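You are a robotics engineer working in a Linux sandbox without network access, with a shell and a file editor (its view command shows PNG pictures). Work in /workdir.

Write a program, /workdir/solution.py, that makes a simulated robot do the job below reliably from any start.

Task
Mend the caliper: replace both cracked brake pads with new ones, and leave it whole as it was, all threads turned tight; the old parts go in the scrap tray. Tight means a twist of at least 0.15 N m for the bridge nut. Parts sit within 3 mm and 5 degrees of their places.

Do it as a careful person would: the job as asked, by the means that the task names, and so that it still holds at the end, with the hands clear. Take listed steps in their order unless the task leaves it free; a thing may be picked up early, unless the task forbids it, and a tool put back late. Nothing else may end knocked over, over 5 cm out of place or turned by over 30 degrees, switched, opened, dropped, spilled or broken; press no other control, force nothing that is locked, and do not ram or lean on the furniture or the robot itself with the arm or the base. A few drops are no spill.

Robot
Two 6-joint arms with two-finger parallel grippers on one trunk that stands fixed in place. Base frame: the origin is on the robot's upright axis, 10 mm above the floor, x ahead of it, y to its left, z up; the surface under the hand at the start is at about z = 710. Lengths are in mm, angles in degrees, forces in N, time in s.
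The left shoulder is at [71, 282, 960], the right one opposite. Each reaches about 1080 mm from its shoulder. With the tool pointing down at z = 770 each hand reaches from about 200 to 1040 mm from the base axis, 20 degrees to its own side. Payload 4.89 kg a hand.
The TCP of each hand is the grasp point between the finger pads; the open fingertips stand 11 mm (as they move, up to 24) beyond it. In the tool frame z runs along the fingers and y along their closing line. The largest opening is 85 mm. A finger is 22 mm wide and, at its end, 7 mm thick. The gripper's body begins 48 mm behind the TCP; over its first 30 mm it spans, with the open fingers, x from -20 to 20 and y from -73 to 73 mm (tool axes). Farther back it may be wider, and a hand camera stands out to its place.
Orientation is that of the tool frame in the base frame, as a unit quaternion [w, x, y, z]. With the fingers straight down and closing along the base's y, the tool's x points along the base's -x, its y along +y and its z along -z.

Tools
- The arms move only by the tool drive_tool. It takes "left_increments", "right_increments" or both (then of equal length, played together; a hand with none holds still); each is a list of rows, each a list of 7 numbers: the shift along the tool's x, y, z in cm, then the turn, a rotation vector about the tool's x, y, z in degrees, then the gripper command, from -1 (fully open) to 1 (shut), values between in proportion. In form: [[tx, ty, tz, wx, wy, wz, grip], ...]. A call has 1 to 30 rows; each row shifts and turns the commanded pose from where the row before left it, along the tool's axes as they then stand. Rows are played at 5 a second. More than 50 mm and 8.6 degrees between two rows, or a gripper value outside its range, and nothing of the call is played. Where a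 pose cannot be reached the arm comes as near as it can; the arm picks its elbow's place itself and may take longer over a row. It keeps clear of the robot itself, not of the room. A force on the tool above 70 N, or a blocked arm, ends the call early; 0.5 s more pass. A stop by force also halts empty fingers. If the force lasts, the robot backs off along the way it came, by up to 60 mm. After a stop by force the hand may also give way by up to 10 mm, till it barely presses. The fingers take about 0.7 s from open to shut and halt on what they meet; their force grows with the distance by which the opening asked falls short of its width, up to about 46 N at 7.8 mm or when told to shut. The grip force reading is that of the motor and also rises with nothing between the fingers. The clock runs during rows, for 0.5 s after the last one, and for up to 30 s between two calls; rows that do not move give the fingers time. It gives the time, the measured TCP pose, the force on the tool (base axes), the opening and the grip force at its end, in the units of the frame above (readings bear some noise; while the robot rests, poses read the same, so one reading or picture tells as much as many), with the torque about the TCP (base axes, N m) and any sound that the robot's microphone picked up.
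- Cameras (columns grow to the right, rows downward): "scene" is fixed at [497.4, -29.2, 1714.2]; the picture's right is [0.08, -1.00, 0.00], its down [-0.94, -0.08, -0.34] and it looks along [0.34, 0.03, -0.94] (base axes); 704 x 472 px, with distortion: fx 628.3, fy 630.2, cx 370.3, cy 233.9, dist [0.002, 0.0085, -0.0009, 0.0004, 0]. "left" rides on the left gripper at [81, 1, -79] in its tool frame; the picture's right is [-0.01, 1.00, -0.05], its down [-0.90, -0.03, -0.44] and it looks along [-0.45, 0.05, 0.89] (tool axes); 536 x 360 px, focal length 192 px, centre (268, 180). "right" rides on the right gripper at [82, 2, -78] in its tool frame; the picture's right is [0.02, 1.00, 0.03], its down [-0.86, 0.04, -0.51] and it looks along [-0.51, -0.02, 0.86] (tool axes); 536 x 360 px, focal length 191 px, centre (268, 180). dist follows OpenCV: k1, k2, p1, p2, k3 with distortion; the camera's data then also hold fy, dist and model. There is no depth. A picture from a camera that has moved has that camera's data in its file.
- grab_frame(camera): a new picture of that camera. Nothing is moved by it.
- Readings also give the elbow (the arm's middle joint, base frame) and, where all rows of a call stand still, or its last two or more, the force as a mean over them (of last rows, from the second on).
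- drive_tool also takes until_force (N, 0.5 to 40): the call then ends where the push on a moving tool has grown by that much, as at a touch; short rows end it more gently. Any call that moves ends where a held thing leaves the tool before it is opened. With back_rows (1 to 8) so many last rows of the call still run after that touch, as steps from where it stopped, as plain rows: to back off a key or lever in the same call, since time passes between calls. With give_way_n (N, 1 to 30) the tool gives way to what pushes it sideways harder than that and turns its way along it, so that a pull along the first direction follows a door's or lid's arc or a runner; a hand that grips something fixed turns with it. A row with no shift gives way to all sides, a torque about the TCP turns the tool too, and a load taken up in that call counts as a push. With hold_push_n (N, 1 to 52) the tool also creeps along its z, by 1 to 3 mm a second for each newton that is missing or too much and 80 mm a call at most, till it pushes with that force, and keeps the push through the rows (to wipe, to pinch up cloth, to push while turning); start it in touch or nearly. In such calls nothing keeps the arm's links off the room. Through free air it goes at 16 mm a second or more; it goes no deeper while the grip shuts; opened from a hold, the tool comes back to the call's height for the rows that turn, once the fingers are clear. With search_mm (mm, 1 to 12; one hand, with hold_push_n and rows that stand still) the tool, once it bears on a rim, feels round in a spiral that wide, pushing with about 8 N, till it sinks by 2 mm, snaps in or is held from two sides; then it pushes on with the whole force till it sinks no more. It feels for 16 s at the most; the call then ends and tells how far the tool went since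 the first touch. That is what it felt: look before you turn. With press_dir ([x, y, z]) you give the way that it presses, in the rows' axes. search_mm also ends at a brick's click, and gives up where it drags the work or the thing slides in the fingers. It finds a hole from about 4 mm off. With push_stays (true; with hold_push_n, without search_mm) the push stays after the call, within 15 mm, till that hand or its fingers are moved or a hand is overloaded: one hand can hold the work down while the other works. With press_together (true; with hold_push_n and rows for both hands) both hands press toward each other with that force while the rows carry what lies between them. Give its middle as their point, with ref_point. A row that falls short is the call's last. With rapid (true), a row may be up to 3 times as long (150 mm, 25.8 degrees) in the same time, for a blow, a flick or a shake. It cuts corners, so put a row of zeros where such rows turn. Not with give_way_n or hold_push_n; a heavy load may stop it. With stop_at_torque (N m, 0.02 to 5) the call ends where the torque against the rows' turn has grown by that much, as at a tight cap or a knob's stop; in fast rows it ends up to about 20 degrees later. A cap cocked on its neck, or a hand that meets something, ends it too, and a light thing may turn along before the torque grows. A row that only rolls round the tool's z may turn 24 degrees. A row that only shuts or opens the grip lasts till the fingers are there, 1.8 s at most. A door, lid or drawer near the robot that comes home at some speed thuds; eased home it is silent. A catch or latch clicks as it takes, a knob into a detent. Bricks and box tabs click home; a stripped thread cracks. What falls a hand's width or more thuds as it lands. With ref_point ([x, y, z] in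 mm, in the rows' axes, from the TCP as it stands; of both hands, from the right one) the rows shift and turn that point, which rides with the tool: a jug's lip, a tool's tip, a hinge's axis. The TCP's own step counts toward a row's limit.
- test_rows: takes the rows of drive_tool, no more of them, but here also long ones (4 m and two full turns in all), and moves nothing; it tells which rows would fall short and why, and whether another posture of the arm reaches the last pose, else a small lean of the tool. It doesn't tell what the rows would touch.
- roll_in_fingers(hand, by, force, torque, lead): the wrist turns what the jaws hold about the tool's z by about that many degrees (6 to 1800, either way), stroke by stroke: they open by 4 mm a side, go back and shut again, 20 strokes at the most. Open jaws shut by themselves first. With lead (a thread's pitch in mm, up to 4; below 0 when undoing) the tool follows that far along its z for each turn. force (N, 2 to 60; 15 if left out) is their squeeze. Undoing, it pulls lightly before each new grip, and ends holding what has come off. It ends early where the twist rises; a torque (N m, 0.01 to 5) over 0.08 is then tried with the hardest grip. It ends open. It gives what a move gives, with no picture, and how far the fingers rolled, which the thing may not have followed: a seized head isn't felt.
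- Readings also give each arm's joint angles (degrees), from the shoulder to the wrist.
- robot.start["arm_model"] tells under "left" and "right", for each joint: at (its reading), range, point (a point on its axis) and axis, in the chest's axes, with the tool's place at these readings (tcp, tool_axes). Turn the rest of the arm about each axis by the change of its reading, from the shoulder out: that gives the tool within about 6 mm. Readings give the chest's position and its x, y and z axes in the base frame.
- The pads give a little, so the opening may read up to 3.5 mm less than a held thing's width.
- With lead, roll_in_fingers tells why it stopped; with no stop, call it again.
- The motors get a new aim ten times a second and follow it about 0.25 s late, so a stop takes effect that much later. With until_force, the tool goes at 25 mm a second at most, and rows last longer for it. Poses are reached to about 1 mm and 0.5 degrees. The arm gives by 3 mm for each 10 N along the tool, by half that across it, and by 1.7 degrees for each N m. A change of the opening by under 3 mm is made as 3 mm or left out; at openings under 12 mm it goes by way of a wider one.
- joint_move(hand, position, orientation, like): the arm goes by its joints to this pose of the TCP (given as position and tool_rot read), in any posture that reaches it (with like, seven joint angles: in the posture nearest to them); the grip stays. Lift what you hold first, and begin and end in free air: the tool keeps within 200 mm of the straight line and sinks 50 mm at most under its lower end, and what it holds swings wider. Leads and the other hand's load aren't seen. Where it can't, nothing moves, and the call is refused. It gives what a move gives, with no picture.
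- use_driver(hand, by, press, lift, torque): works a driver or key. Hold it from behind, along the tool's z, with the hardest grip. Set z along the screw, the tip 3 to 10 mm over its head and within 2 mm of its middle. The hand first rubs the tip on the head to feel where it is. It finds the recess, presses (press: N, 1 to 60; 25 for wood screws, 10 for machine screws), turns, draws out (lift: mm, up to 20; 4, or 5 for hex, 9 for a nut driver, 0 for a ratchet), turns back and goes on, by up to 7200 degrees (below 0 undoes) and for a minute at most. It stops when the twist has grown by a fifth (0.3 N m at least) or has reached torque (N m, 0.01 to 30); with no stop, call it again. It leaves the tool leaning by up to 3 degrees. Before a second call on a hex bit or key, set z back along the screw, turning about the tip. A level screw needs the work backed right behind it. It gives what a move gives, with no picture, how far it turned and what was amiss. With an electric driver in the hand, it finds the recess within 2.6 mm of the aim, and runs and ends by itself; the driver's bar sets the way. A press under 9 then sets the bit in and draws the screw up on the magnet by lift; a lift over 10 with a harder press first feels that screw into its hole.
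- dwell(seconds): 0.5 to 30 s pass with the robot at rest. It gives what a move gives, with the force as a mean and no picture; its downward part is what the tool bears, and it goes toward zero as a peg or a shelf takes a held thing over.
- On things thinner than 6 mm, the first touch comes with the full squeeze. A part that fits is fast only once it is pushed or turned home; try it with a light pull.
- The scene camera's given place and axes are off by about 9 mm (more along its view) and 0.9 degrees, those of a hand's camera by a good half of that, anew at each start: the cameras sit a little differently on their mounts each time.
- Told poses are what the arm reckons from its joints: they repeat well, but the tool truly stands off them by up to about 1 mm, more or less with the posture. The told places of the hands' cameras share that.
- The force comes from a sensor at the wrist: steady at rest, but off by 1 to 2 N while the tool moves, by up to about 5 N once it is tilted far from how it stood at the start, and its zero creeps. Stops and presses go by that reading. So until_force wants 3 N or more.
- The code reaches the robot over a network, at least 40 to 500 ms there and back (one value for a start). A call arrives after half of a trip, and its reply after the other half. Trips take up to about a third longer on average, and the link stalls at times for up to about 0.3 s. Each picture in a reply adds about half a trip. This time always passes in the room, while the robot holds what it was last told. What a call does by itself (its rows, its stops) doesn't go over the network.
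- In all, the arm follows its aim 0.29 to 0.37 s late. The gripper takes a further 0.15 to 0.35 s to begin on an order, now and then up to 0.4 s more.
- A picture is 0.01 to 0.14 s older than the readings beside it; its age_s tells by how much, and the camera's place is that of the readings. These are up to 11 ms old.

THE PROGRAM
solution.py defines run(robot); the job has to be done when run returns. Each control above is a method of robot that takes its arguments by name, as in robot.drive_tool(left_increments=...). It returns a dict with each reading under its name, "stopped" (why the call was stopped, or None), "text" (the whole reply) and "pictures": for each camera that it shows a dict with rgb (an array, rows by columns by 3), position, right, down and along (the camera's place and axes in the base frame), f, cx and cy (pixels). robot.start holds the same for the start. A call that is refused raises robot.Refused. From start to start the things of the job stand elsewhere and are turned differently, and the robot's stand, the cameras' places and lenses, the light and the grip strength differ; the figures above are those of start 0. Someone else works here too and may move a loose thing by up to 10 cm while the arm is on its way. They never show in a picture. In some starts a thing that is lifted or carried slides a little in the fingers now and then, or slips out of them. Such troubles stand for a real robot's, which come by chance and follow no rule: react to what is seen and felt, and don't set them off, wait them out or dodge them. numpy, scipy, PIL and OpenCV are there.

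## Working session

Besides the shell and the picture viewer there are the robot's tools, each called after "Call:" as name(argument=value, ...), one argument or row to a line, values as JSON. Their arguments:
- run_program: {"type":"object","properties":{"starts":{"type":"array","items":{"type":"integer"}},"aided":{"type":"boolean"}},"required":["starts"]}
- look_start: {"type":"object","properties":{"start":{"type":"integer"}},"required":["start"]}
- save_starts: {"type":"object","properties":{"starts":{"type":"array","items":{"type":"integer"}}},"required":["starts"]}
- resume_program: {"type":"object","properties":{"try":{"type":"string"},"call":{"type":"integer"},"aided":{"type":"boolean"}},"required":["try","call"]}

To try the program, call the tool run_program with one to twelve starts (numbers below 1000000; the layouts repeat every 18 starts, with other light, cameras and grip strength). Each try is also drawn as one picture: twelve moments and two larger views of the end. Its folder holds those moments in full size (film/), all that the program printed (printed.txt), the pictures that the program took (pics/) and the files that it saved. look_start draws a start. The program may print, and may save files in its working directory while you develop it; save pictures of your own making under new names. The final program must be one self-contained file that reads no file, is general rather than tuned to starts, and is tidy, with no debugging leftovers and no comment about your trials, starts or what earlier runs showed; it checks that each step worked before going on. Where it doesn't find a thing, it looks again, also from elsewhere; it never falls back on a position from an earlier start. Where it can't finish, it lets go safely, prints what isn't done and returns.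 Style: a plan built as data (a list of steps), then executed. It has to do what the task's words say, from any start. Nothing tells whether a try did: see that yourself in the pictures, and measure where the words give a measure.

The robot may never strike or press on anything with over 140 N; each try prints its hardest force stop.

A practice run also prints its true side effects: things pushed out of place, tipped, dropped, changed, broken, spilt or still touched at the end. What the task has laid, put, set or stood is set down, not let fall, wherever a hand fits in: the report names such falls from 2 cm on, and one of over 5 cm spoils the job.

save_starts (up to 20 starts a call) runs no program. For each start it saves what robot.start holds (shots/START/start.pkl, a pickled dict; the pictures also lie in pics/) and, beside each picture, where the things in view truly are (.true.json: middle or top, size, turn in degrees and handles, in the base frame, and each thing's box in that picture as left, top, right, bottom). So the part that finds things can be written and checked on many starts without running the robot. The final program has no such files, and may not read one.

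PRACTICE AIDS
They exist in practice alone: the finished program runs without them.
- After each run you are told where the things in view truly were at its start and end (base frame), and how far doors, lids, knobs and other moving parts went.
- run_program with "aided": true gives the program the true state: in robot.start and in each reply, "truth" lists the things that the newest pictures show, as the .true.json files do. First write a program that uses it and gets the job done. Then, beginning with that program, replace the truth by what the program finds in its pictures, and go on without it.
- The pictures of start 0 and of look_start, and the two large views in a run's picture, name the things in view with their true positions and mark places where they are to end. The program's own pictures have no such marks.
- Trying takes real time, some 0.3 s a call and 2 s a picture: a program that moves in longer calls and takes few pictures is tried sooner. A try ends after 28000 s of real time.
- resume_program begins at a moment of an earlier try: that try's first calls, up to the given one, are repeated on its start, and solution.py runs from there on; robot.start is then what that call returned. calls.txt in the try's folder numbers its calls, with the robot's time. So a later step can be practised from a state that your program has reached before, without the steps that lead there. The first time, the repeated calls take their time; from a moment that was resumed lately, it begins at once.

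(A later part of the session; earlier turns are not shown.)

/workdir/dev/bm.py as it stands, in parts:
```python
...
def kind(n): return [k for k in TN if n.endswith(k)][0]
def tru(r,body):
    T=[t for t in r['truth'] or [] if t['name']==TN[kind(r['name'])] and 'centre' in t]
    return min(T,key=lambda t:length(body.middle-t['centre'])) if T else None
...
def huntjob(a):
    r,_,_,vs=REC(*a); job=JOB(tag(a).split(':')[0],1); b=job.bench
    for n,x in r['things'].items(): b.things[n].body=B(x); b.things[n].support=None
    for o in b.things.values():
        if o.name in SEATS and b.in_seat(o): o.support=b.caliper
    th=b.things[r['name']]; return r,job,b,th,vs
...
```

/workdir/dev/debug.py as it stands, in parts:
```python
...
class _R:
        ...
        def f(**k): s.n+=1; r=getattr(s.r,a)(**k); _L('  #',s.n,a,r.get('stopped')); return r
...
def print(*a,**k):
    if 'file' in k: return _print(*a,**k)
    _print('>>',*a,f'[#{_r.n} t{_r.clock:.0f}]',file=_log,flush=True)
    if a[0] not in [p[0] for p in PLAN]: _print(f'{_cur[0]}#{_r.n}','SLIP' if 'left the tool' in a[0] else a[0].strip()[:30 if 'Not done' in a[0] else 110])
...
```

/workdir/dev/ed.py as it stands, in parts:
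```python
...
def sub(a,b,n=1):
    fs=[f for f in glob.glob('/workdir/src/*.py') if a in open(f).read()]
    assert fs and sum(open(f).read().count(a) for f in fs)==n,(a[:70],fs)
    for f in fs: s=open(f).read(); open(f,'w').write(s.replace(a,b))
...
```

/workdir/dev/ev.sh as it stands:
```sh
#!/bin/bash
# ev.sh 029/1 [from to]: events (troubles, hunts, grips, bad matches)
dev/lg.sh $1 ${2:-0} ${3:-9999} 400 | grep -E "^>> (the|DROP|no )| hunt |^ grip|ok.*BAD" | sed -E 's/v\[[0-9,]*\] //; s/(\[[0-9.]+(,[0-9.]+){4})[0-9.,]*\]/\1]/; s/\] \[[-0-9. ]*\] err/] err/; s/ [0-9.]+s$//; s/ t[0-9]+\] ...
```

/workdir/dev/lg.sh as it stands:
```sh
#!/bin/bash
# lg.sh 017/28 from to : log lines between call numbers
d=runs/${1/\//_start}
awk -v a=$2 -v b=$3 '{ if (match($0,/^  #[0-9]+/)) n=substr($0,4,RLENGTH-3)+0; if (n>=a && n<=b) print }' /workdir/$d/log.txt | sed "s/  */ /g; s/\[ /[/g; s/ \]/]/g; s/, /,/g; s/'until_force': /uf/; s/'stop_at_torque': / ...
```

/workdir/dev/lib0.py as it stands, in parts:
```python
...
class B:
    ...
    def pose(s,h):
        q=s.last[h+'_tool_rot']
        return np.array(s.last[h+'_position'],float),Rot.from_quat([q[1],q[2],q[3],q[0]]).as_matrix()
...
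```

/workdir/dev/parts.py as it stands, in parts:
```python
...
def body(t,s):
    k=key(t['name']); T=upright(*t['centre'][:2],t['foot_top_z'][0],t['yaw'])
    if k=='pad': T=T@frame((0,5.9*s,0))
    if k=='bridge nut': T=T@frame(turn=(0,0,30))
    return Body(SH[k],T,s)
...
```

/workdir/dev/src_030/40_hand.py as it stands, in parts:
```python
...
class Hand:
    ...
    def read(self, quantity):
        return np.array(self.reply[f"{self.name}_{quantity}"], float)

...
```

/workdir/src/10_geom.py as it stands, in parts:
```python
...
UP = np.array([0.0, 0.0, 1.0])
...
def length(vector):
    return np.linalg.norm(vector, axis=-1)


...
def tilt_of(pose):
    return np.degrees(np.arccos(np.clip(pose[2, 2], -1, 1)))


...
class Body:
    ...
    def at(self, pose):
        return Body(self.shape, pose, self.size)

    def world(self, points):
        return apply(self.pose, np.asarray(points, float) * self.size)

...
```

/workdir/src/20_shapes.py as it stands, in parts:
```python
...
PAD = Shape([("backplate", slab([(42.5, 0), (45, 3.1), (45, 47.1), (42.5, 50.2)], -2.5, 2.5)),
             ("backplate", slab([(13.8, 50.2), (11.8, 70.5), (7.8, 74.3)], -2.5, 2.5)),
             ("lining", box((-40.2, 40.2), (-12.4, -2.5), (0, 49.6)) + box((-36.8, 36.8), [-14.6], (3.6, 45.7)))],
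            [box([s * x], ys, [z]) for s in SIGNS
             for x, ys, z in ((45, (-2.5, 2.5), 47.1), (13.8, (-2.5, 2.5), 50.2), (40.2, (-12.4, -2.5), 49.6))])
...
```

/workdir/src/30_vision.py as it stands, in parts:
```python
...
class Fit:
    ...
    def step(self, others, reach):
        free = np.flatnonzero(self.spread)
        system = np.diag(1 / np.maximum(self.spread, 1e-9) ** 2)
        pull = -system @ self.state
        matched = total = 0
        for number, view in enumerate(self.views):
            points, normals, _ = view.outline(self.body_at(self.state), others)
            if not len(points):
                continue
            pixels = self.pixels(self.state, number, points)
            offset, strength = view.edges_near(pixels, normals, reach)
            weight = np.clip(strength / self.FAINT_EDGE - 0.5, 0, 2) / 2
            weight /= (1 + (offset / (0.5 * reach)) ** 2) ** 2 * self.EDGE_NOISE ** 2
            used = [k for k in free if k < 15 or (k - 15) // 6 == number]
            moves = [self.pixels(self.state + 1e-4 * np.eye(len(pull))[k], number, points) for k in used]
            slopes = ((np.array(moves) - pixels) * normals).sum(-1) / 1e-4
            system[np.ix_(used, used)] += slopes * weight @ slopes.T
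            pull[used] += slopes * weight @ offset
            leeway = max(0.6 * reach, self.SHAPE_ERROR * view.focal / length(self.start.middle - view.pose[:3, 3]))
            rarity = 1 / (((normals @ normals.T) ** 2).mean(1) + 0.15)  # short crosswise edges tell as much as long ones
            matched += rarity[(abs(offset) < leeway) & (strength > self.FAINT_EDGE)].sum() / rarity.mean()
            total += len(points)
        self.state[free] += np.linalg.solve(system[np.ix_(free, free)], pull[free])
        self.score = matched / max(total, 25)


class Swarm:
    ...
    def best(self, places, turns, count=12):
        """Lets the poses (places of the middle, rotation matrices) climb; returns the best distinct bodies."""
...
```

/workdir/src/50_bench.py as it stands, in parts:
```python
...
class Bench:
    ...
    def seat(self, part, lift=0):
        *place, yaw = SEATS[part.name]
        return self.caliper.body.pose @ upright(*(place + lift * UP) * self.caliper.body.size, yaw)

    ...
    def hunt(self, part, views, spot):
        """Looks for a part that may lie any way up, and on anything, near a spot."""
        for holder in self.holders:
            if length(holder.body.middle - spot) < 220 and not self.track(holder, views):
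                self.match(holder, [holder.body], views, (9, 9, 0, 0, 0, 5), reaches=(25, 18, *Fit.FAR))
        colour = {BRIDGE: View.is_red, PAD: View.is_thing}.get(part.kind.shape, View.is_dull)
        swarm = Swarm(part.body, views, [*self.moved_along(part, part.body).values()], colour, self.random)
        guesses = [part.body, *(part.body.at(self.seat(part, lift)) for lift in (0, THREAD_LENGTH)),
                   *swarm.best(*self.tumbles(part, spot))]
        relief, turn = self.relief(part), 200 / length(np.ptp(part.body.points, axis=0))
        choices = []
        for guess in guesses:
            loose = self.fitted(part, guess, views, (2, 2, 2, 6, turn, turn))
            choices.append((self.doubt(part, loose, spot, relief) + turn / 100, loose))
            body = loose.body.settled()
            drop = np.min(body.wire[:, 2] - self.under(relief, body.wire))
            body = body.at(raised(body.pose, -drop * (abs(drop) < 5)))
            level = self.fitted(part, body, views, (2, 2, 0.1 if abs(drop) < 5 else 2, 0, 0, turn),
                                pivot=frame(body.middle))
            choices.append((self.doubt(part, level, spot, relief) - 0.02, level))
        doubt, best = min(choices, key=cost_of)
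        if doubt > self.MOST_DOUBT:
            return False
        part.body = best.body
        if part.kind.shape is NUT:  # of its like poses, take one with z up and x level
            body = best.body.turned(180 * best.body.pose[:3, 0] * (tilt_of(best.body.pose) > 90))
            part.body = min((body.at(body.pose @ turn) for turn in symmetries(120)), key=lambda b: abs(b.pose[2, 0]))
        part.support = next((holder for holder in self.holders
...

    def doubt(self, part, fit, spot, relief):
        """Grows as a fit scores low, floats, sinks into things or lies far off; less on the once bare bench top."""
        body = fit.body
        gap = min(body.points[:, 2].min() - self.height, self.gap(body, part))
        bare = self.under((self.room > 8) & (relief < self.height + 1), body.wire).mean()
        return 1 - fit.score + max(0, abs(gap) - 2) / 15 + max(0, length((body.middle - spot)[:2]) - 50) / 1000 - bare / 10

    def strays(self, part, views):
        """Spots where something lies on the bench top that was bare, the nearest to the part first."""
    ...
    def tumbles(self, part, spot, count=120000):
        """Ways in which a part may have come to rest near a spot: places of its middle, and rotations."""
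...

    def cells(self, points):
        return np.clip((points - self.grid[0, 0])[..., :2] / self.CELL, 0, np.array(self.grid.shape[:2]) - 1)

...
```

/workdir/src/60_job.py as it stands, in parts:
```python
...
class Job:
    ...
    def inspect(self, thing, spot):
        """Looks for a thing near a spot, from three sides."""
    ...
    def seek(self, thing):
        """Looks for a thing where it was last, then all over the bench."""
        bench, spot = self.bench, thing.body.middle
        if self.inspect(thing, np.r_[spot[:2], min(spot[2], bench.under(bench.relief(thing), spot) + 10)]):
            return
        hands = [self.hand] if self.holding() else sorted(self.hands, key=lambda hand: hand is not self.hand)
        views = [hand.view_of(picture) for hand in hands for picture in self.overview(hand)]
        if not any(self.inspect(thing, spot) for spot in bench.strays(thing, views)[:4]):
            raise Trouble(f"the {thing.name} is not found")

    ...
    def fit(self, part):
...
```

```bash
cd /workdir && cat src/70_plan.py; cat dev/build.py
```

```text
# --------------------------------------------------------------------------------------
# The plan
# --------------------------------------------------------------------------------------

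RETRIES = 6
PLAN = [
    ("find the caliper, the new pads and the tray", Job.survey, None),
    ("take off the left nut", Job.set_aside, "left nut"),
    ("take off the right nut", Job.set_aside, "right nut"),
    ("take off the bridge", Job.set_aside, "bridge"),
    ("take off the spring", Job.set_aside, "spring"),
    ("scrap the near cracked pad", Job.scrap, "near old pad"),
    ("scrap the far cracked pad", Job.scrap, "far old pad"),
    ("fit the far new pad", Job.fit, "far new pad"),
    ("fit the near new pad", Job.fit, "near new pad"),
    ("fit the spring", Job.fit, "spring"),
    ("fit the bridge", Job.fit, "bridge"),
    ("put on the left nut", Job.fit, "left nut"),
    ("tighten the left nut", Job.tighten, "left nut"),
    ("put on the right nut", Job.fit, "right nut"),
    ("tighten the right nut", Job.tighten, "right nut"),
    ("take the hands clear", Job.withdraw, None),
]


def attempt(action, *arguments):
    """Runs an action; returns whether it went through."""
    try:
        action(*arguments)
    except Trouble as trouble:
        print(f"  {trouble}")
        return False
    return True


def execute(job, step):
    title, skill, name = step
    parts = [job.bench.things[name]] if name else []
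    print(title)
    return attempt(skill, job, *parts) or any(
        attempt(job.recover, *parts) and attempt(skill, job, *parts) for _ in range(RETRIES))


def run(robot):
    job = Job(robot)
    for number, step in enumerate(PLAN):
        if not execute(job, step):
            if job.holding() and not attempt(job.park, job.held) and job.holding():
                attempt(job.unload)
            attempt(job.recover)
            attempt(job.withdraw)
            print("Not done: " + "; ".join(title for title, _, _ in PLAN[number:-1]))
            return
    print("The caliper is mended.")
import sys,glob,pickle,zlib,base64
# build.py final | dbg [stop=N] [resume=runs/xxx:step]
s=''.join(open(f).read() for f in sorted(glob.glob('/workdir/src/*.py')))
if sys.argv[1]!='final':
    o=dict(a.split('=') for a in sys.argv[2:]); R=None; n0=0
    if 'resume' in o:
        d,i=o['resume'].split(':'); raw=open(f'/workdir/runs/{d}/state{i}.pkl','rb').read(); n0=pickle.loads(raw)['call']; print('resume',d,'call',n0); R=(base64.b64encode(zlib.compress(raw)).decode(),pickle.loads(raw)['step'] if i[0]=='R' else int(i))
    s+=f"\n_STOP={o.get('stop',99)}\n_N0={n0}\n_RESUME={R!r}\n"+open('/workdir/dev/debug.py').read()
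    s+=f"\n_OPT={o!r}\n"
    if 'extra' in o: s+=open(o['extra']).read()
open('/workdir/solution.py','w').write(s); compile(s,'s','exec')
```

```bash
cd /workdir && cat dev/debug.py; cat dev/bm.py; cat dev/ed.py; cat dev/drop.py; ls; ls runs | tail -20; nproc
```

```text
# ---- development wrapper (not part of the final program) ----
import pickle, time, sys, traceback
np.set_printoptions(suppress=True, precision=2, linewidth=220)
class _R:
    def __init__(s, r): s.r=r; s.start=r.start; s.Refused=r.Refused; s.n=_N0; s.truth=None; s.clock=r.start.get('clock',0)
    def drive_tool(s, **k):
        s.n+=1; r=s.r.drive_tool(**k); h='left' if 'left_increments' in k else 'right'; rows=np.array(k[h+'_increments']); s.clock=r['clock']
        _L(f"  #{s.n} t{r['clock']:.0f} {h[0]} n{len(rows)} d{(rows[:,:3].sum(0)*10).round(1)} wz{rows[:,5].sum():.0f} g{(1-rows[-1,6])*42.5:.0f}", {a:b for a,b in k.items() if 'incr' not in a} or '', 'p',r[h+'_position'],'F',r[h+'_ft_force'],'Mz',r[h+'_moment'][2],'w',r[h+'_width'],r[h+'_finger_force'], (r['stopped'] or '')[:130], *[l for l in r['text'].split('\n') if not l.startswith(('left','right','chest','clock','stopped'))])
        return r
    def grab_frame(s, **k):
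        s.n+=1; r=s.r.grab_frame(**k); s.truth=r.get('truth'); s.pic=s.n; return r
    def __getattr__(s, a):
        def f(**k): s.n+=1; r=getattr(s.r,a)(**k); _L('  #',s.n,a,r.get('stopped')); return r
        return f
_log=open('log.txt','w')
def _L(*a): print(*a,file=_log,flush=True)
_TN={'nut':'bridge nut','bridge':'caliper bridge','spring':'pad spring','old pad':'cracked brake pad','new pad':'new brake pad','caliper':'brake caliper','tray':'scrap tray','rack':'pad rack'}
def _err(th):
    if not _r.truth or th.body is None: return ''
    n=[v for k,v in _TN.items() if th.name.endswith(k)][0]; T=[t for t in _r.truth if t['name']==n and 'centre' in t]
    if not T: return 'unseen'
    t=min(T,key=lambda t:length(th.body.middle-t['centre'])); e=th.body.middle-t['centre']
    return f"err {e.round(1)} yaw {wrapped(yaw_of(th.body.pose)-t['yaw']-30*('nut' in n),th.kind.symmetry):.1f} tilt {tilt_of(th.body.pose):.1f}/{t['tilt']}"+(' BAD' if length(e)>4 else '')
_scores=[]; _fi=Fit.__init__
def _fit(s,*a,**k): _fi(s,*a,**k); _scores.append(round(float(s.score),2))
Fit.__init__=_fit
_m=Bench.match; _k=[0]
def _B(b): return None if b is None else ([n for n in ('CALIPER','NUT','BRIDGE','SPRING','PAD','RACK','TRAY') if globals()[n] is b.shape][0],b.pose,b.size)
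def _match(s,th,guesses,views,freedom,**k):
    guesses=list(guesses); _scores.clear(); _k[0]+=1; t=time.process_time()
    rec=dict(name=th.name,spot=sys._getframe(1).f_locals.get('spot'),guesses=[_B(g) for g in guesses],views=[v.id for v in views],freedom=freedom,k=k,things={n:_B(x.body) for n,x in s.things.items()},truth=_r.truth)
    ok=_m(s,th,guesses,views,freedom,**k); rec.update(ok=ok,result=_B(th.body),caller=sys._getframe(1).f_code.co_name); pickle.dump(rec,open(f'm{_k[0]}.pkl','wb'))
    _L(f"  m{_k[0]} {rec['caller'].replace('<genexpr>','')} {th.name} v{rec['views']} {'ok' if ok else 'NO'} {_scores[:16]}",between(guesses[0].pose,th.body.pose).round(1) if ok else '',_err(th),f'{time.process_time()-t:.1f}s'); return ok
Bench.match=_match
_h=Bench.hunt; _d=Bench.doubt; _ds=[]
def _doubt(s,p,f,*a): x=_d(s,p,f,*a); _ds.append((round(float(x),2),round(float(f.score),2))); return x
def _hunt(s,th,views,spot):
    _ds.clear(); _k[0]+=1; t=time.process_time(); g=th.body
    rec=dict(name=th.name,spot=spot,guesses=[_B(g)],views=[v.id for v in views],things={n:_B(x.body) for n,x in s.things.items()},truth=_r.truth)
    ok=_h(s,th,views,spot); rec.update(ok=ok,result=_B(th.body),caller='hunt'); pickle.dump(rec,open(f'm{_k[0]}.pkl','wb'))
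    _L(f"  m{_k[0]} hunt {th.name} v{rec['views']} {'ok' if ok else 'NO'} {list(min(_ds))}",between(g.pose,th.body.pose).round(1),_err(th),th.support and th.support.name,f'{time.process_time()-t:.1f}s'); return ok
Bench.hunt=_hunt; Bench.doubt=_doubt
_vo=Hand.view_of; _ids={}; _pi=Hand.picture
def _pic(s): p=_pi(s); p['id']=_r.n; return p
def _view(s,p):
    v=_vo(s,p); v.id=p['id']; pickle.dump(dict(picture={k:p[k] for k in('rgb','f','cx','cy')},pose=v.pose,tool=v.screens[0].pose,w=float(s.read('width')),palette=v.palette),open(f'v{v.id}.pkl','wb')); return v
Hand.view_of=_view; Hand.picture=_pic
_cal=Job.calibrate
def _c(s,*a):
    _scores.clear()
    try: return _cal(s,*a)
    finally: _L('  cal',s.hand.name,_scores,twist(s.hand.mount_error),s.bench.caliper.body.size[0],_err(s.bench.caliper))
Job.calibrate=_c
_pfs=Job.part_from_spring
def _p(s,b):
    _scores.clear()
    try: return _pfs(s,b)
    finally: _L('  cling',_scores)
Job.part_from_spring=_p
def _state(job):
    b=job.bench
    return dict(hands=[{k:v for k,v in h.__dict__.items() if k not in('robot','last_picture')} for h in job.hands],hand=job.hands.index(job.hand),job={k:v for k,v in job.__dict__.items() if k not in('hands','hand','bench','held','grasp','first_grasp')},
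      bench={k:v for k,v in b.__dict__.items() if k not in('things','caliper','rack','tray','holders')},things={n:(_B(t.body),t.support and t.support.name) for n,t in b.things.items()})
def _restore(job,S):
    for h,d in zip(job.hands,S['hands']): h.__dict__.update(d)
    job.hand=job.hands[S['hand']]; job.__dict__.update(S['job']); job.bench.__dict__.update(S['bench'])
    for n,(b,sup) in S['things'].items(): t=job.bench.things[n]; t.body=b and Body(globals()[b[0]],b[1],b[2]); t.support=sup and job.bench.things[sup]
_ex=execute; _print=print
def print(*a,**k):
    if 'file' in k: return _print(*a,**k)
    _print('>>',*a,f'[#{_r.n} t{_r.clock:.0f}]',file=_log,flush=True)
    if a[0] not in [p[0] for p in PLAN]: _print(f'{_cur[0]}#{_r.n}','SLIP' if 'left the tool' in a[0] else a[0].strip()[:30 if 'Not done' in a[0] else 110])
_cur=[0]
_rec=Job.recover
def _recover(job,*a):
    if not job.holding(): pickle.dump(dict(_state(job),call=_r.n,step=_cur[0]),open(f'stateR{_r.n}.pkl','wb'))
    return _rec(job,*a)
Job.recover=_recover
_bg=Job.best_grip
def _best_grip(job,part,pose,goals,*a):
    r=_bg(job,part,pose,goals,*a)
    if sys._getframe(1).f_code.co_name=='take' and r and (r[1].cost or tilt_of(pose@r[1].tool@DOWN)>1 or tilt_of(pose)>1): _L(f"  grip {r[0].name} w{r[1].width:.0f} c{r[1].cost:.0f} lean {tilt_of(pose@r[1].tool@DOWN):.0f} effort {job.effort(r[0],part,pose,r[1]):.0f} roll {tilt_of(pose):.0f}->{tilt_of(job.best_goal(r[0],part,r[1],goals)[1]):.0f}")
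    return r
Job.best_grip=_best_grip
def execute(job,step):
    i=_cur[0]=PLAN.index(step)
    if _RESUME:
        if i<_RESUME[1]: return True
        if i==_RESUME[1] and not _ids: 
            _ids[0]=1; S=pickle.loads(__import__('zlib').decompress(__import__('base64').b64decode(_RESUME[0]))); _restore(job,S)
            if 'step' in S: attempt(job.recover,job.bench.things[step[2]])
    if i>=_STOP: return True
    pickle.dump(dict(_state(job),call=_r.n),open(f'state{i}.pkl','wb'))
    return _ex(job,step)
_run=run
def run(robot):
    global _r
    _r=_R(robot)
    try: _run(_r)
    except Exception: _L(traceback.format_exc()); _print(traceback.format_exc()[-120:])
# replays recorded track / check_grasp matches with the current source
import os; os.environ['OMP_NUM_THREADS']=os.environ['OPENBLAS_NUM_THREADS']='1'
exec(open('/workdir/dev/rp.py').read()); cv2.setNumThreads(0)
from multiprocessing import Pool
from types import SimpleNamespace as NS
TN={'nut':'bridge nut','bridge':'caliper bridge','spring':'pad spring','old pad':'cracked brake pad','new pad':'new brake pad','caliper':'brake caliper','tray':'scrap tray','rack':'pad rack'}
def kind(n): return [k for k in TN if n.endswith(k)][0]
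def tru(r,body):
    T=[t for t in r['truth'] or [] if t['name']==TN[kind(r['name'])] and 'centre' in t]
    return min(T,key=lambda t:length(body.middle-t['centre'])) if T else None
def records(runs,pred):
    out=[]
    for run in runs:
        for d in sorted(glob.glob(f'/workdir/runs/{run}_start*')):
            for l in open(d+'/log.txt'):
                if l.startswith('  m') and pred(l): out.append((d,l.split()[0][1:]))
    return out
def tag(a): return a[0].split('/')[-1].replace('_start','/')+':m'+a[1]
def grasp1(a):
    r,b,th,vs=REC(*a)
    if r['freedom'][0]>1: return None
    th.body=B(r['guesses'][0]); job=Job.__new__(Job); job.bench=b; job.held=th; tool=vs[0].tool; job.hand=NS(pose=tool,read=lambda q:90)
    tip=(inverse(tool)@r['k']['pivot'])[2,3]+th.kind.depth; w=2*(6+np.sqrt(max(0,57**2-(tip+32.8)**2)))
    job.first_grasp=Grasp(inverse(th.body.pose)@tool,w,w+10); t=tru(r,th.body)
    if not t: return None
    e0=length(th.body.middle-t['centre']); job.check_grasp(vs[0])
    return tag(a),kind(th.name),e0,(th.body.middle-t['centre'])@tool[:3,:3],tilt_of(th.body.pose)-t['tilt']
def report(R,worst=4):
    for k in TN:
        X=[x for x in R if x and x[1]==k]
        if not X: continue
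        E=np.array([np.r_[x[3],x[4]] for x in X]); print(f'{k:8s} n{len(X)} rms',np.sqrt((E**2).mean(0)).round(2),'p95',np.percentile(abs(E),95,axis=0).round(1))
        for x in sorted(X,key=lambda x:-length(x[3])-abs(x[4]))[:worst]:
            if length(x[3])+abs(x[4])>5: print('     ',x[0],round(x[2],2),x[3].round(1),round(x[4],1))
if sys.argv[0].endswith('bm.py'):
    if len(sys.argv)>3: exec(sys.argv[3])
    runs=sys.argv[2].split(',')
    if sys.argv[1]=='grasp': report(Pool().map(grasp1,records(runs,lambda l:'check_grasp' in l),4))
def track1(a):
    r,b,th,vs=REC(*a)
    if tuple(r['k'].get('reaches',Fit.NEAR))!=(4,3,2,1.5,1.5) or r['freedom'][:2]!=(3,3): return None
    th.body=B(r['guesses'][0]); t=tru(r,th.body)
    if not t or length(th.body.middle-t['centre'])>5 or abs(tilt_of(th.body.pose)-t['tilt'])>5: return None
    for o in b.things.values():
        if o.body and o.name in SEATS and b.in_seat(o): o.support=b.caliper
    sc=[]; m=Bench.match
    def mm(s,*a,**k): k['least']=.3; x=m(s,*a,**k); sc.append(x); return x
    b.match=lambda *a,**k:mm(b,*a,**k); b.track(th,vs)
    return tag(a),kind(th.name),sc[0],(th.body.middle-t['centre'])@th.body.pose[:3,:3],wrapped(yaw_of(th.body.pose)-t['yaw']-30*('nut' in th.name),th.kind.symmetry)*(t['tilt']<5)/(5 if 'nut' in th.name else 1)
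if sys.argv[0].endswith('bm.py') and sys.argv[1]=='track':
    R=[x for x in Pool().map(track1,records(runs,lambda l:l.split()[1] not in('hunt','search','check_grasp','lay_down')),8) if x]; report(R,2)
    for k in TN:
        X=sorted([x for x in R if x[1]==k],key=lambda x:x[2]); print(k,np.percentile([x[2] for x in X],[5,50]),[(x[0],round(float(x[2]),2)) for x in X[:3]])
exec(open('/workdir/dev/st.py').read().split('\n',1)[1])
def huntjob(a):
    r,_,_,vs=REC(*a); job=JOB(tag(a).split(':')[0],1); b=job.bench
    for n,x in r['things'].items(): b.things[n].body=B(x); b.things[n].support=None
    for o in b.things.values():
        if o.name in SEATS and b.in_seat(o): o.support=b.caliper
    th=b.things[r['name']]; return r,job,b,th,vs
def hunt1(a):
    r,job,b,th,vs=huntjob(a); t0=time.process_time(); C=[]
    def dd(p,f,*a): x=Bench.doubt(b,p,f,*a); C.append((round(float(x),2),round(float(f.score),2),f.body.middle)); return x
    b.doubt=dd; ok=b.hunt(th,vs,r['spot']); C.sort(key=cost_of); sc=[C[0][:2]]+[c[0] for c in C if length(c[2]-C[0][2])>6][:1]
    T=[t for t in r['truth'] or [] if t['name']==TN[kind(th.name)] and 'centre' in t and all(length(o.body.middle-t['centre'])>5 for o in b.things.values() if o is not th and o.kind is th.kind)]
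    t=min(T,key=lambda t:length(th.body.middle-t['centre'])) if T else None
    pickle.dump((ok,th.body.pose,th.support and th.support.name),open(f'{a[0]}/h{a[1]}.pkl','wb'))
    e=length(th.body.middle-t['centre']) if t else 99; tt=t and (min(t['tilt'],180-t['tilt']) if 'nut' in th.name else t['tilt'])
    good=bool(ok) and e<3.5 and abs(tilt_of(th.body.pose)-tt)<5
    return good,f"{tag(a)} {kind(th.name)} {'ok' if ok else 'NO'} {sc} e{e:.1f} tilt {tilt_of(th.body.pose):.0f}/{tt} off {length((r['spot']-t['centre'])[:2]) if t else -1:.0f} {time.process_time()-t0:.0f}s"
def huntrecs(runs):
    out=[]; seen={}
    for a in records(runs,lambda l:l.split()[1]=='hunt'):
        r=pickle.load(open(f'{a[0]}/m{a[1]}.pkl','rb'))
        if r.get('spot') is None: continue
        key=(a[0],r['name'],str(sorted([(np.array(t['centre'])//6).tolist() for t in r['truth'] or [] if t['name']==TN[kind(r['name'])] and 'centre' in t])))
        if (key,tuple(r['views'])) in seen: continue
        seen[key,tuple(r['views'])]=1; seen[key]=seen.get(key,0)+1
        if seen[key]<=1: out.append(a)
    return out
if sys.argv[0].endswith('bm.py') and sys.argv[1]=='hunt':
    R=Pool().map(hunt1,huntrecs(runs),1); print(sum(g for g,_ in R),'of',len(R)); open('/workdir/dev/hunts.txt','w').write('\n'.join(s for g,s in R))
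    for g,s in R:
        if not g: print(s)
def goals_for(job,p):
    b=job.bench
    if 'old' in p.name: return job.scrap_places(p) if hasattr(job,'scrap_places') else None
    seat=b.seat(p,THREAD_LENGTH if p.kind.shape is NUT else 0); return [(0,seat@t) for t in symmetries(p.kind.symmetry)]
def chain(job,p):
    """plays fetch() offline; parts settle on their nearest face"""
    b=job.bench; out=[]; t0=time.process_time(); goals=goals_for(job,p); anyhow='old' in p.name
    def take(part,goals,anyhow=False):
        r=job.best_grip(part,part.body.pose,goals,anyhow)
        if not r: raise Trouble('reach')
        job.hand,job.grasp=r; out.append(f"{r[0].name[0]}w{r[1].width:.0f}l{tilt_of(part.body.pose@r[1].tool@DOWN):.0f}")
    def set_down(part,goal,*a):
        out[-1]+=f">l{tilt_of(goal@job.grasp.tool@DOWN):.0f}r{tilt_of(goal):.0f}"; body=part.body.at(goal)
        if tilt_of(goal)<(16 if p.kind.shape is PAD else 39): body=body.at(upright(*goal[:3,3],yaw_of(goal)))
        elif p.kind.shape is PAD: body=body.at(upright(*goal[:3,3],yaw_of(goal))@frame(turn=(90*np.sign(goal[2,1]),0,0)))
        part.body=body.settled().resting_on(b.height); part.support=None
    job.take=take; job.set_down=set_down; job.lift=job.release=lambda part:None
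    try: g=job.fetch(p,goals,anyhow); ok=True
    except Trouble as e: ok=False; out.append(str(e)[-8:])
    return ok,' '.join(out)+f' {time.process_time()-t0:.0f}s'
def plan1(a):
    r,job,b,th,vs=huntjob(a); ok,pose,sup=pickle.load(open(f'{a[0]}/h{a[1]}.pkl','rb'))
    if not ok or tilt_of(pose)<4: return None
    th.body=th.body.at(pose); th.support=sup and b.things[sup]
    for o in b.things.values():
        if o is not th and o.name in SEATS and SEATS[o.name]==SEATS[th.name] and 'new' in th.name: o.body=o.body.at(frame((0,0,-500)))
    return f'{tag(a)} {kind(th.name)} t{tilt_of(pose):.0f} {sup}',*chain(job,th)
if sys.argv[0].endswith('bm.py') and sys.argv[1]=='plan':
    for x in Pool().map(plan1,huntrecs(runs),1):
        if x: print(*x)
def synth1(a):
    x,step,name,roll,seed=a; job=JOB(x,step); b=job.bench; p=b.things[name]; rnd=np.random.default_rng(seed); A=p.body.middle; Z=b.seat(p)[:3,3]
    for _ in range(999):
        s=A+(Z-A)*rnd.random()+rnd.normal(0,35,3); yaw=rnd.uniform(0,360) if 'nut' in name else yaw_of(p.body.pose)+rnd.normal(0,40)
        body=p.body.at(upright(0,0,0,yaw)@frame(turn=(roll,0,0))); body=body.at(frame(s-body.middle)@body.pose).resting_on(b.height)
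        if b.clearance(body,p)>1: break
        body=body.resting_on(b.height+6.9*p.body.size[0])
        if (abs(b.caliper.body.local(body.points)[:,:2])<(115,85)).all() and b.clearance(body,p)>0: break
    p.body=body; p.support=None; g=b.clearance(body.at(raised(body.pose,8)),p)
    return f'{x} {name} r{roll} s{seed} gap{g:.0f}',*chain(job,p)
if sys.argv[0].endswith('bm.py') and sys.argv[1]=='synth':
    X=[d[-11:].replace('_start','/') for d in sorted(glob.glob('/workdir/runs/030_start*')) if d[-2:]!='51']
    for c in runs:
        step,name,roll=c.split(':'); R=Pool().map(synth1,[(x,step,name,int(roll),i) for i,x in enumerate(X*2)],1); print(c,sum(r[1] for r in R),'of',len(R),np.bincount([r[2].count('>') for r in R if r[1]]),[r[2] for r in R if r[1]][:3])
        print('   ',[r[0].replace(name,'').replace('030/','')+' '+r[2][:34] for r in R if not r[1]][:9])
import glob
def sub(a,b,n=1):
    fs=[f for f in glob.glob('/workdir/src/*.py') if a in open(f).read()]
    assert fs and sum(open(f).read().count(a) for f in fs)==n,(a[:70],fs)
    for f in fs: s=open(f).read(); open(f,'w').write(s.replace(a,b))
def span(a,z,b):
    """replace from a up to (not including) z"""
    f,=[f for f in glob.glob('/workdir/src/*.py') if a in open(f).read()]; s=open(f).read(); assert s.count(a)==1,a; i=s.index(a); j=s.index(z,i+1); open(f,'w').write(s[:i]+b+s[j:])
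def fun(head,b):
    """replace the function that starts with head"""
    import re
    f,=[f for f in glob.glob('/workdir/src/*.py') if head in open(f).read()]; s=open(f).read(); assert s.count(head)==1,head
    i=s.rindex('\n',0,s.index(head))+1; ind=s.index(head)-i; m=re.compile(r'\n\n+(?= {0,%d}\S|\Z)'%ind).search(s,i); j=m.start() if m else len(s)
    open(f,'w').write(s[:i]+b.strip('\n')+s[j:] if b else s[:i].rstrip('\n')+s[j:])
# development only: drops parts in mid-carry to exercise the recovery
_carry=Job.carry; _dropped=set(); _rng=[]
def _dcarry(job,tool):
    hand,part=job.hand,job.held
    if not _rng: _rng.append(np.random.default_rng(int(abs(job.bench.caliper.body.pose[0,3])*1000)))
    rng=_rng[0]; first=_cur[0] not in _dropped; _dropped.add(_cur[0])
    if not first or rng.random()>float(_OPT.get('p',.4)) or _cur[0]<int(_OPT.get('from',0)): return _carry(job,tool)
    def follow(poses):
        del hand.follow
        k=int(rng.integers(0,max(1,len(poses)-2))); steps=[*map(between,[hand.pose,*poses],poses)]; shut=hand.opening
        if k>25: hand.drive(steps[:k-10]); steps=steps[k-10:]; k=10
        steps=steps[:k+3]; g=lambda o:1-2*min(o/85,1)
        hand.reply=_r.drive_tool(**{hand.name+'_increments':[[*map(float,s[:3]/10),*map(float,s[3:]),float(g(shut if i<k else job.grasp.width+8))] for i,s in enumerate(steps)]})
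        hand.pose=functools.reduce(nudged,steps,hand.pose) if not hand.reply['stopped'] else hand.measured_pose(); hand.opening=job.grasp.width+8
        job.holding(); job.held=None; raise Trouble(f'DROP {part.name} {k}/{len(poses)}')
    hand.follow=follow
    return _carry(job,tool)
Job.carry=_dcarry
dev
pics
runs
shots
solution.py
src
start0
029_start11
029_start4
029_start7
029_start8
030_start36
030_start38
030_start41
030_start43
030_start45
030_start46
030_start47
030_start48
030_start49
030_start50
030_start51
030_start53
031_start1
031_start8
032_start1
032_start8
2
```

```bash
cd /workdir && cat > dev/t2.py <<'E'
import sys; sys.argv=['x']
exec(open('/workdir/dev/bm.py').read())
def one(seed):
    a=('/workdir/runs/032_start8','42')
    r,job,b,th,vs=huntjob(a); b.random=np.random.default_rng(seed)
    spot=th.body.at(b.seat(th)).middle
    C=[]
    def dd(p,f,*a): x=Bench.doubt(b,p,f,*a); C.append((round(float(x),2),round(float(f.score),2))); return x
    b.doubt=dd
    ok=b.hunt(th,vs,spot); t=tru(r,th.body)
    return ok,min(C),length(th.body.middle-t['centre']).round(1),tilt_of(th.body.pose).round(),t['tilt']
print(*Pool().map(one,range(6)),sep='\n')
E
python dev/t2.py
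```

```text
(False, (0.45, 0.55), np.float64(135.8), np.float64(14.0), 0)
(False, (0.6, 0.47), np.float64(135.8), np.float64(14.0), 0)
(False, (0.4, 0.66), np.float64(135.8), np.float64(14.0), 0)
(True, (0.28, 0.72), np.float64(0.3), np.float64(69.0), 68)
(False, (0.33, 0.67), np.float64(135.8), np.float64(14.0), 0)
(False, (0.59, 0.5), np.float64(135.8), np.float64(14.0), 0)
```

```bash
cd /workdir && cat > dev/t3.py <<'E'
import sys; sys.path.insert(0,'/workdir/dev')
from ed import *
sub('''                   *swarm.best(*self.tumbles(part, spot))]
''','''                   *swarm.best(*self.tumbles(part, spot)), *swarm.best(*self.jams(part), count=3)]
''')
sub('''    def cells(self, points):''','''    def jams(self, part, count=20000):
        """The same for a part that is cocked in its seat."""
        seated = part.body.at(self.seat(part))
        shifts, angles = self.random.normal(0, [(25, 4, 15), (5, 90, 8)], (count, 2, 3)).transpose(1, 0, 2)
        turns = seated.pose[:3, :3] @ Rotation.from_euler("ZYX", angles, degrees=True).as_matrix()
        return seated.world(seated.shape.middle + 15 * UP + shifts), turns

    def cells(self, points):''')
sub('''        return 1 - fit.score + max(0, abs(gap) - 2) / 15 + max(0, length((body.middle - spot)[:2]) - 50) / 1000 - bare / 10
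''','''        way = min(length((body.middle - place)[:2]) for place in (spot, self.seat(part)[:3, 3]))
        return 1 - fit.score + max(0, abs(gap) - 2) / 15 + max(0, way - 50) / 1000 - bare / 10
''')
sub('''        if not any(self.inspect(thing, spot) for spot in bench.strays(thing, views)[:4]):''',
'''        holders = sorted((holder.body.middle for holder in bench.holders), key=lambda place: length(place - spot))
        if not any(self.inspect(thing, spot) for spot in bench.strays(thing, views)[:4] + holders[:1]):''')
E
python dev/t3.py; sed -i 's/spot=th.body.at(b.seat(th)).middle/spot=r["spot"]/' dev/t2.py; python dev/t2.py; time python dev/bm.py hunt 028,029,030,032
```

```text
(True, (0.3, 0.7), np.float64(0.2), np.float64(70.0), 68)
(True, (0.31, 0.69), np.float64(0.6), np.float64(71.0), 68)
(False, (0.32, 0.68), np.float64(135.8), np.float64(14.0), 0)
(False, (0.32, 0.69), np.float64(135.8), np.float64(14.0), 0)
(False, (0.32, 0.68), np.float64(135.8), np.float64(14.0), 0)
(True, (0.31, 0.69), np.float64(0.5), np.float64(70.0), 68)
47 of 49
029/11:m146 nut ok [(0.27, 0.75), 0.34] e213.6 tilt 90/0 off 322 7s
032/1:m30 spring NO [(0.52, 0.53), 0.59] e1013.9 tilt 0/0 off 589 11s
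real	3m55.383s
user	7m29.779s
sys	0m14.394s
```

```bash
cd /workdir && cat dev/hv.py; python dev/hv.py 3 300 029/11:146; grep -n "m146\|m145\|m147" runs/029_start11/log.txt | cut -c1-200
```

```text
# hv.py cols size 029/1:16,22 : hunt views with the replayed result and the true middles
exec(open('/workdir/dev/bm.py').read()); ims=[]
for a in sys.argv[3:]:
    x,ks=a.split(':'); d=rundir(x)
    for k in ks.split(','):
        r,job,b,th,vs=huntjob((d,k)); body=th.body.at(pickle.load(open(f'{d}/h{k}.pkl','rb'))[1]) if os.path.exists(f'{d}/h{k}.pkl') else B(r['result']); t=tru(r,body)
        for v in vs:
            im=draw(v,[body],b.around(th,body),k=4,crop=False); c=v.project(np.array([t['centre'],body.middle]))*4; cv2.circle(im,c[0].astype(int),5,(0,255,255),-1)
            h=int(max(length(np.ptp(v.project(body.points),axis=0))*2.4+50,abs(c[0]-c[1]).max()/2+90)); m=np.clip(c.mean(0),0,im.shape[1::-1]).astype(int); h=min(h,1000); im=cv2.copyMakeBorder(im,h,h,h,h,0)[m[1]:m[1]+2*h,m[0]:m[0]+2*h]
            im=cv2.resize(im,(int(sys.argv[2]),)*2,interpolation=cv2.INTER_AREA); cv2.putText(im,x+':'+k,(3,14),0,.5,(0,255,255)); ims.append(im)
sheet(ims,int(sys.argv[1]),'/workdir/dev/a.png')
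633:  m145 search right nut v[572] NO [0.45, 0.33]  err [  -7.6 -225.2  -78.3] yaw 19.2 tilt 0.0/0 BAD 0.0s
637:  m146 hunt right nut v[574, 576, 578] ok [0.0, 0.09, 0.32, 0.64, 0.79, 0.63, 0.77, 0.56, 0.66, 0.56, 0.64, 0.64, 0.64, 0.59, 0.65] [ 140.3  -88.    11.3  -68.6 -107.7  -29.3] err [  22.5 -384.2  
638:  m147 search right nut v[574, 576, 578] NO [0.42, 0.37, 0.36, 0.18, 0.0, 0.27]  err [  22.5 -384.2  -75.2] yaw 9.6 tilt 125.0/0 BAD 0.2s
```

View /workdir/dev/a.png

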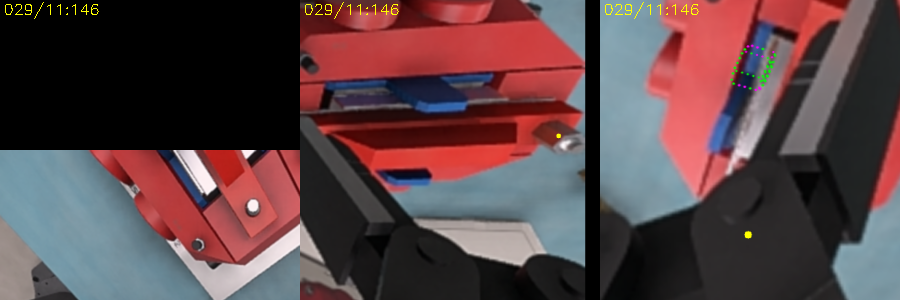

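```bash
cd /workdir && cat > dev/t3.py <<'E'
import sys; sys.path.insert(0,'/workdir/dev')
from ed import *
sub('''                   *swarm.best(*self.tumbles(part, spot)), *swarm.best(*self.jams(part), count=3)]
''','''                   *swarm.best(*self.tumbles(part, spot))]
        spots = [spot]
        if part.kind.shape is PAD:
            guesses += swarm.best(*self.jams(part), count=4)
            spots.append(self.seat(part)[:3, 3])
''')
sub('self.doubt(part, loose, spot, relief)','self.doubt(part, loose, spots, relief)')
sub('self.doubt(part, level, spot, relief)','self.doubt(part, level, spots, relief)')
sub('def doubt(self, part, fit, spot, relief)','def doubt(self, part, fit, spots, relief)')
sub('''        way = min(length((body.middle - place)[:2]) for place in (spot, self.seat(part)[:3, 3]))
''','''        way = length((body.middle - spots)[:, :2]).min()
''')
sub('''    def jams(self, part, count=20000):
        """The same for a part that is cocked in its seat."""
        seated = part.body.at(self.seat(part))
''','''    def jams(self, pad, count=20000):
        """The same for a pad that is cocked in its slot."""
        seated = pad.body.at(self.seat(pad))
''')
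sub('''            rarity = 1 / (((normals @ normals.T) ** 2).mean(1) + 0.15)  # short crosswise edges tell as much as long ones
''','''            # Short crosswise edges tell as much as long ones.
            rarity = 1 / (((normals @ normals.T) ** 2).mean(1) + 0.15)
''')
E
python dev/t3.py; python dev/t2.py; awk 'length>120{print FILENAME": "FNR}' src/*.py; python dev/build.py dbg
```

```text
(True, (0.3, 0.7), np.float64(0.4), np.float64(70.0), 68)
(True, (0.31, 0.69), np.float64(0.3), np.float64(70.0), 68)
(False, (0.32, 0.68), np.float64(135.8), np.float64(14.0), 0)
(False, (0.32, 0.69), np.float64(135.8), np.float64(14.0), 0)
(True, (0.26, 0.74), np.float64(0.6), np.float64(69.0), 68)
(False, (0.32, 0.68), np.float64(135.8), np.float64(14.0), 0)
```

Call:
run_program(
  starts=[51],
  aided=true,
)

```text
start 51: the program ran to its end; ended at 1248 s after 534 calls; force stops 0; side effects: none; picture: runs/033_start51/film.png
truly, at the start (base frame, mm): new brake pad middle [678.0, 467.0, 759.0], turned -88.0 degrees; new brake pad middle [675.0, 572.0, 759.0], turned -88.0 degrees; pad spring middle [848.0, 187.0, 790.0], turned -77.0 degrees; caliper bridge middle [848.0, 187.0, 799.0], turned -77.0 degrees; bridge nut middle [834.0, 249.0, 802.0], turned -77.0 degrees; bridge nut middle [862.0, 125.0, 802.0], turned -77.0 degrees; cracked brake pad middle [866.0, 191.0, 770.0], turned -77.0 degrees; cracked brake pad middle [829.0, 183.0, 770.0], turned 103.0 degrees; scrap tray top [816.0, -104.0, 723.0], turned -69.0 degrees; scrap tray middle [816.0, -104.0, 738.0], turned -69.0 degrees; pad rack middle [676.0, 520.0, 730.0], turned -88.0 degrees
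truly, at the end (base frame, mm): new brake pad middle [867.0, 188.0, 770.0], turned -77.0 degrees; new brake pad middle [829.0, 179.0, 770.0], turned 103.0 degrees; pad spring middle [847.0, 184.0, 790.0], turned -77.0 degrees; caliper bridge middle [848.0, 184.0, 799.0], turned -77.0 degrees; bridge nut middle [833.0, 246.0, 802.0], turned -127.0 degrees; bridge nut middle [862.0, 123.0, 802.0], turned -75.0 degrees; cracked brake pad middle [836.0, -154.0, 731.0], turned -158.0 degrees; cracked brake pad middle [804.0, -73.0, 731.0], turned -159.0 degrees; scrap tray top [815.0, -100.0, 723.0], turned -69.0 degrees; pad rack middle [676.0, 520.0, 730.0], turned -88.0 degrees
6#220 the far old pad slipped from the fingers
6#245 the far old pad does not go down into its place
11#343 SLIP
11#352 the left nut is out of reach
11#369 the fingers meet something beside the left nut
11#379 the left nut is out of reach
11#389 the left nut is out of reach
15#534 The caliper is mended.
```

```bash
cd /workdir && dev/ev.sh 033/51 200 440
```

```text
>> the far old pad slipped from the fingers [#220]
 m44 hunt far old pad ok [0.06,0.94] err [0 -0.3 1.4] yaw -0.5 tilt 0.0/0 caliper
>> the far old pad does not go down into its place [#245]
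>> the left arm was stopped: stopped in row 12 (left hand): the held thing left the tool; the commanded pose is now the measured o
 m91 hunt left nut ok [0.24,0.76] err [0.3 -0.6 -0.1] yaw 2.6 tilt 0.0/0 caliper
>> the left nut is out of reach [#352]
 m93 hunt left nut ok [0.04,0.96] err [0 -0.6 -0.6] yaw 0.1 tilt 0.0/0 caliper
 grip left w12 c11 lean 15 effort 77 roll 0->0
>> the fingers meet something beside the left nut [#369]
 m99 hunt left nut ok [0.07,0.93] err [0.2 -0.8 -0.5] yaw -8.5 tilt 0.0/0 caliper
>> the left nut is out of reach [#379]
 m101 hunt left nut ok [0.05,0.95] err [0.3 -0.8 -0.1] yaw -0.2 tilt 0.0/0 caliper
>> the left nut is out of reach [#389]
 m103 hunt left nut ok [0.05,0.95] err [0.1 -0.6 0.1] yaw -3.1 tilt 0.0/0 caliper
 grip left w14 c11 lean 0 effort 12 roll 0->0
```

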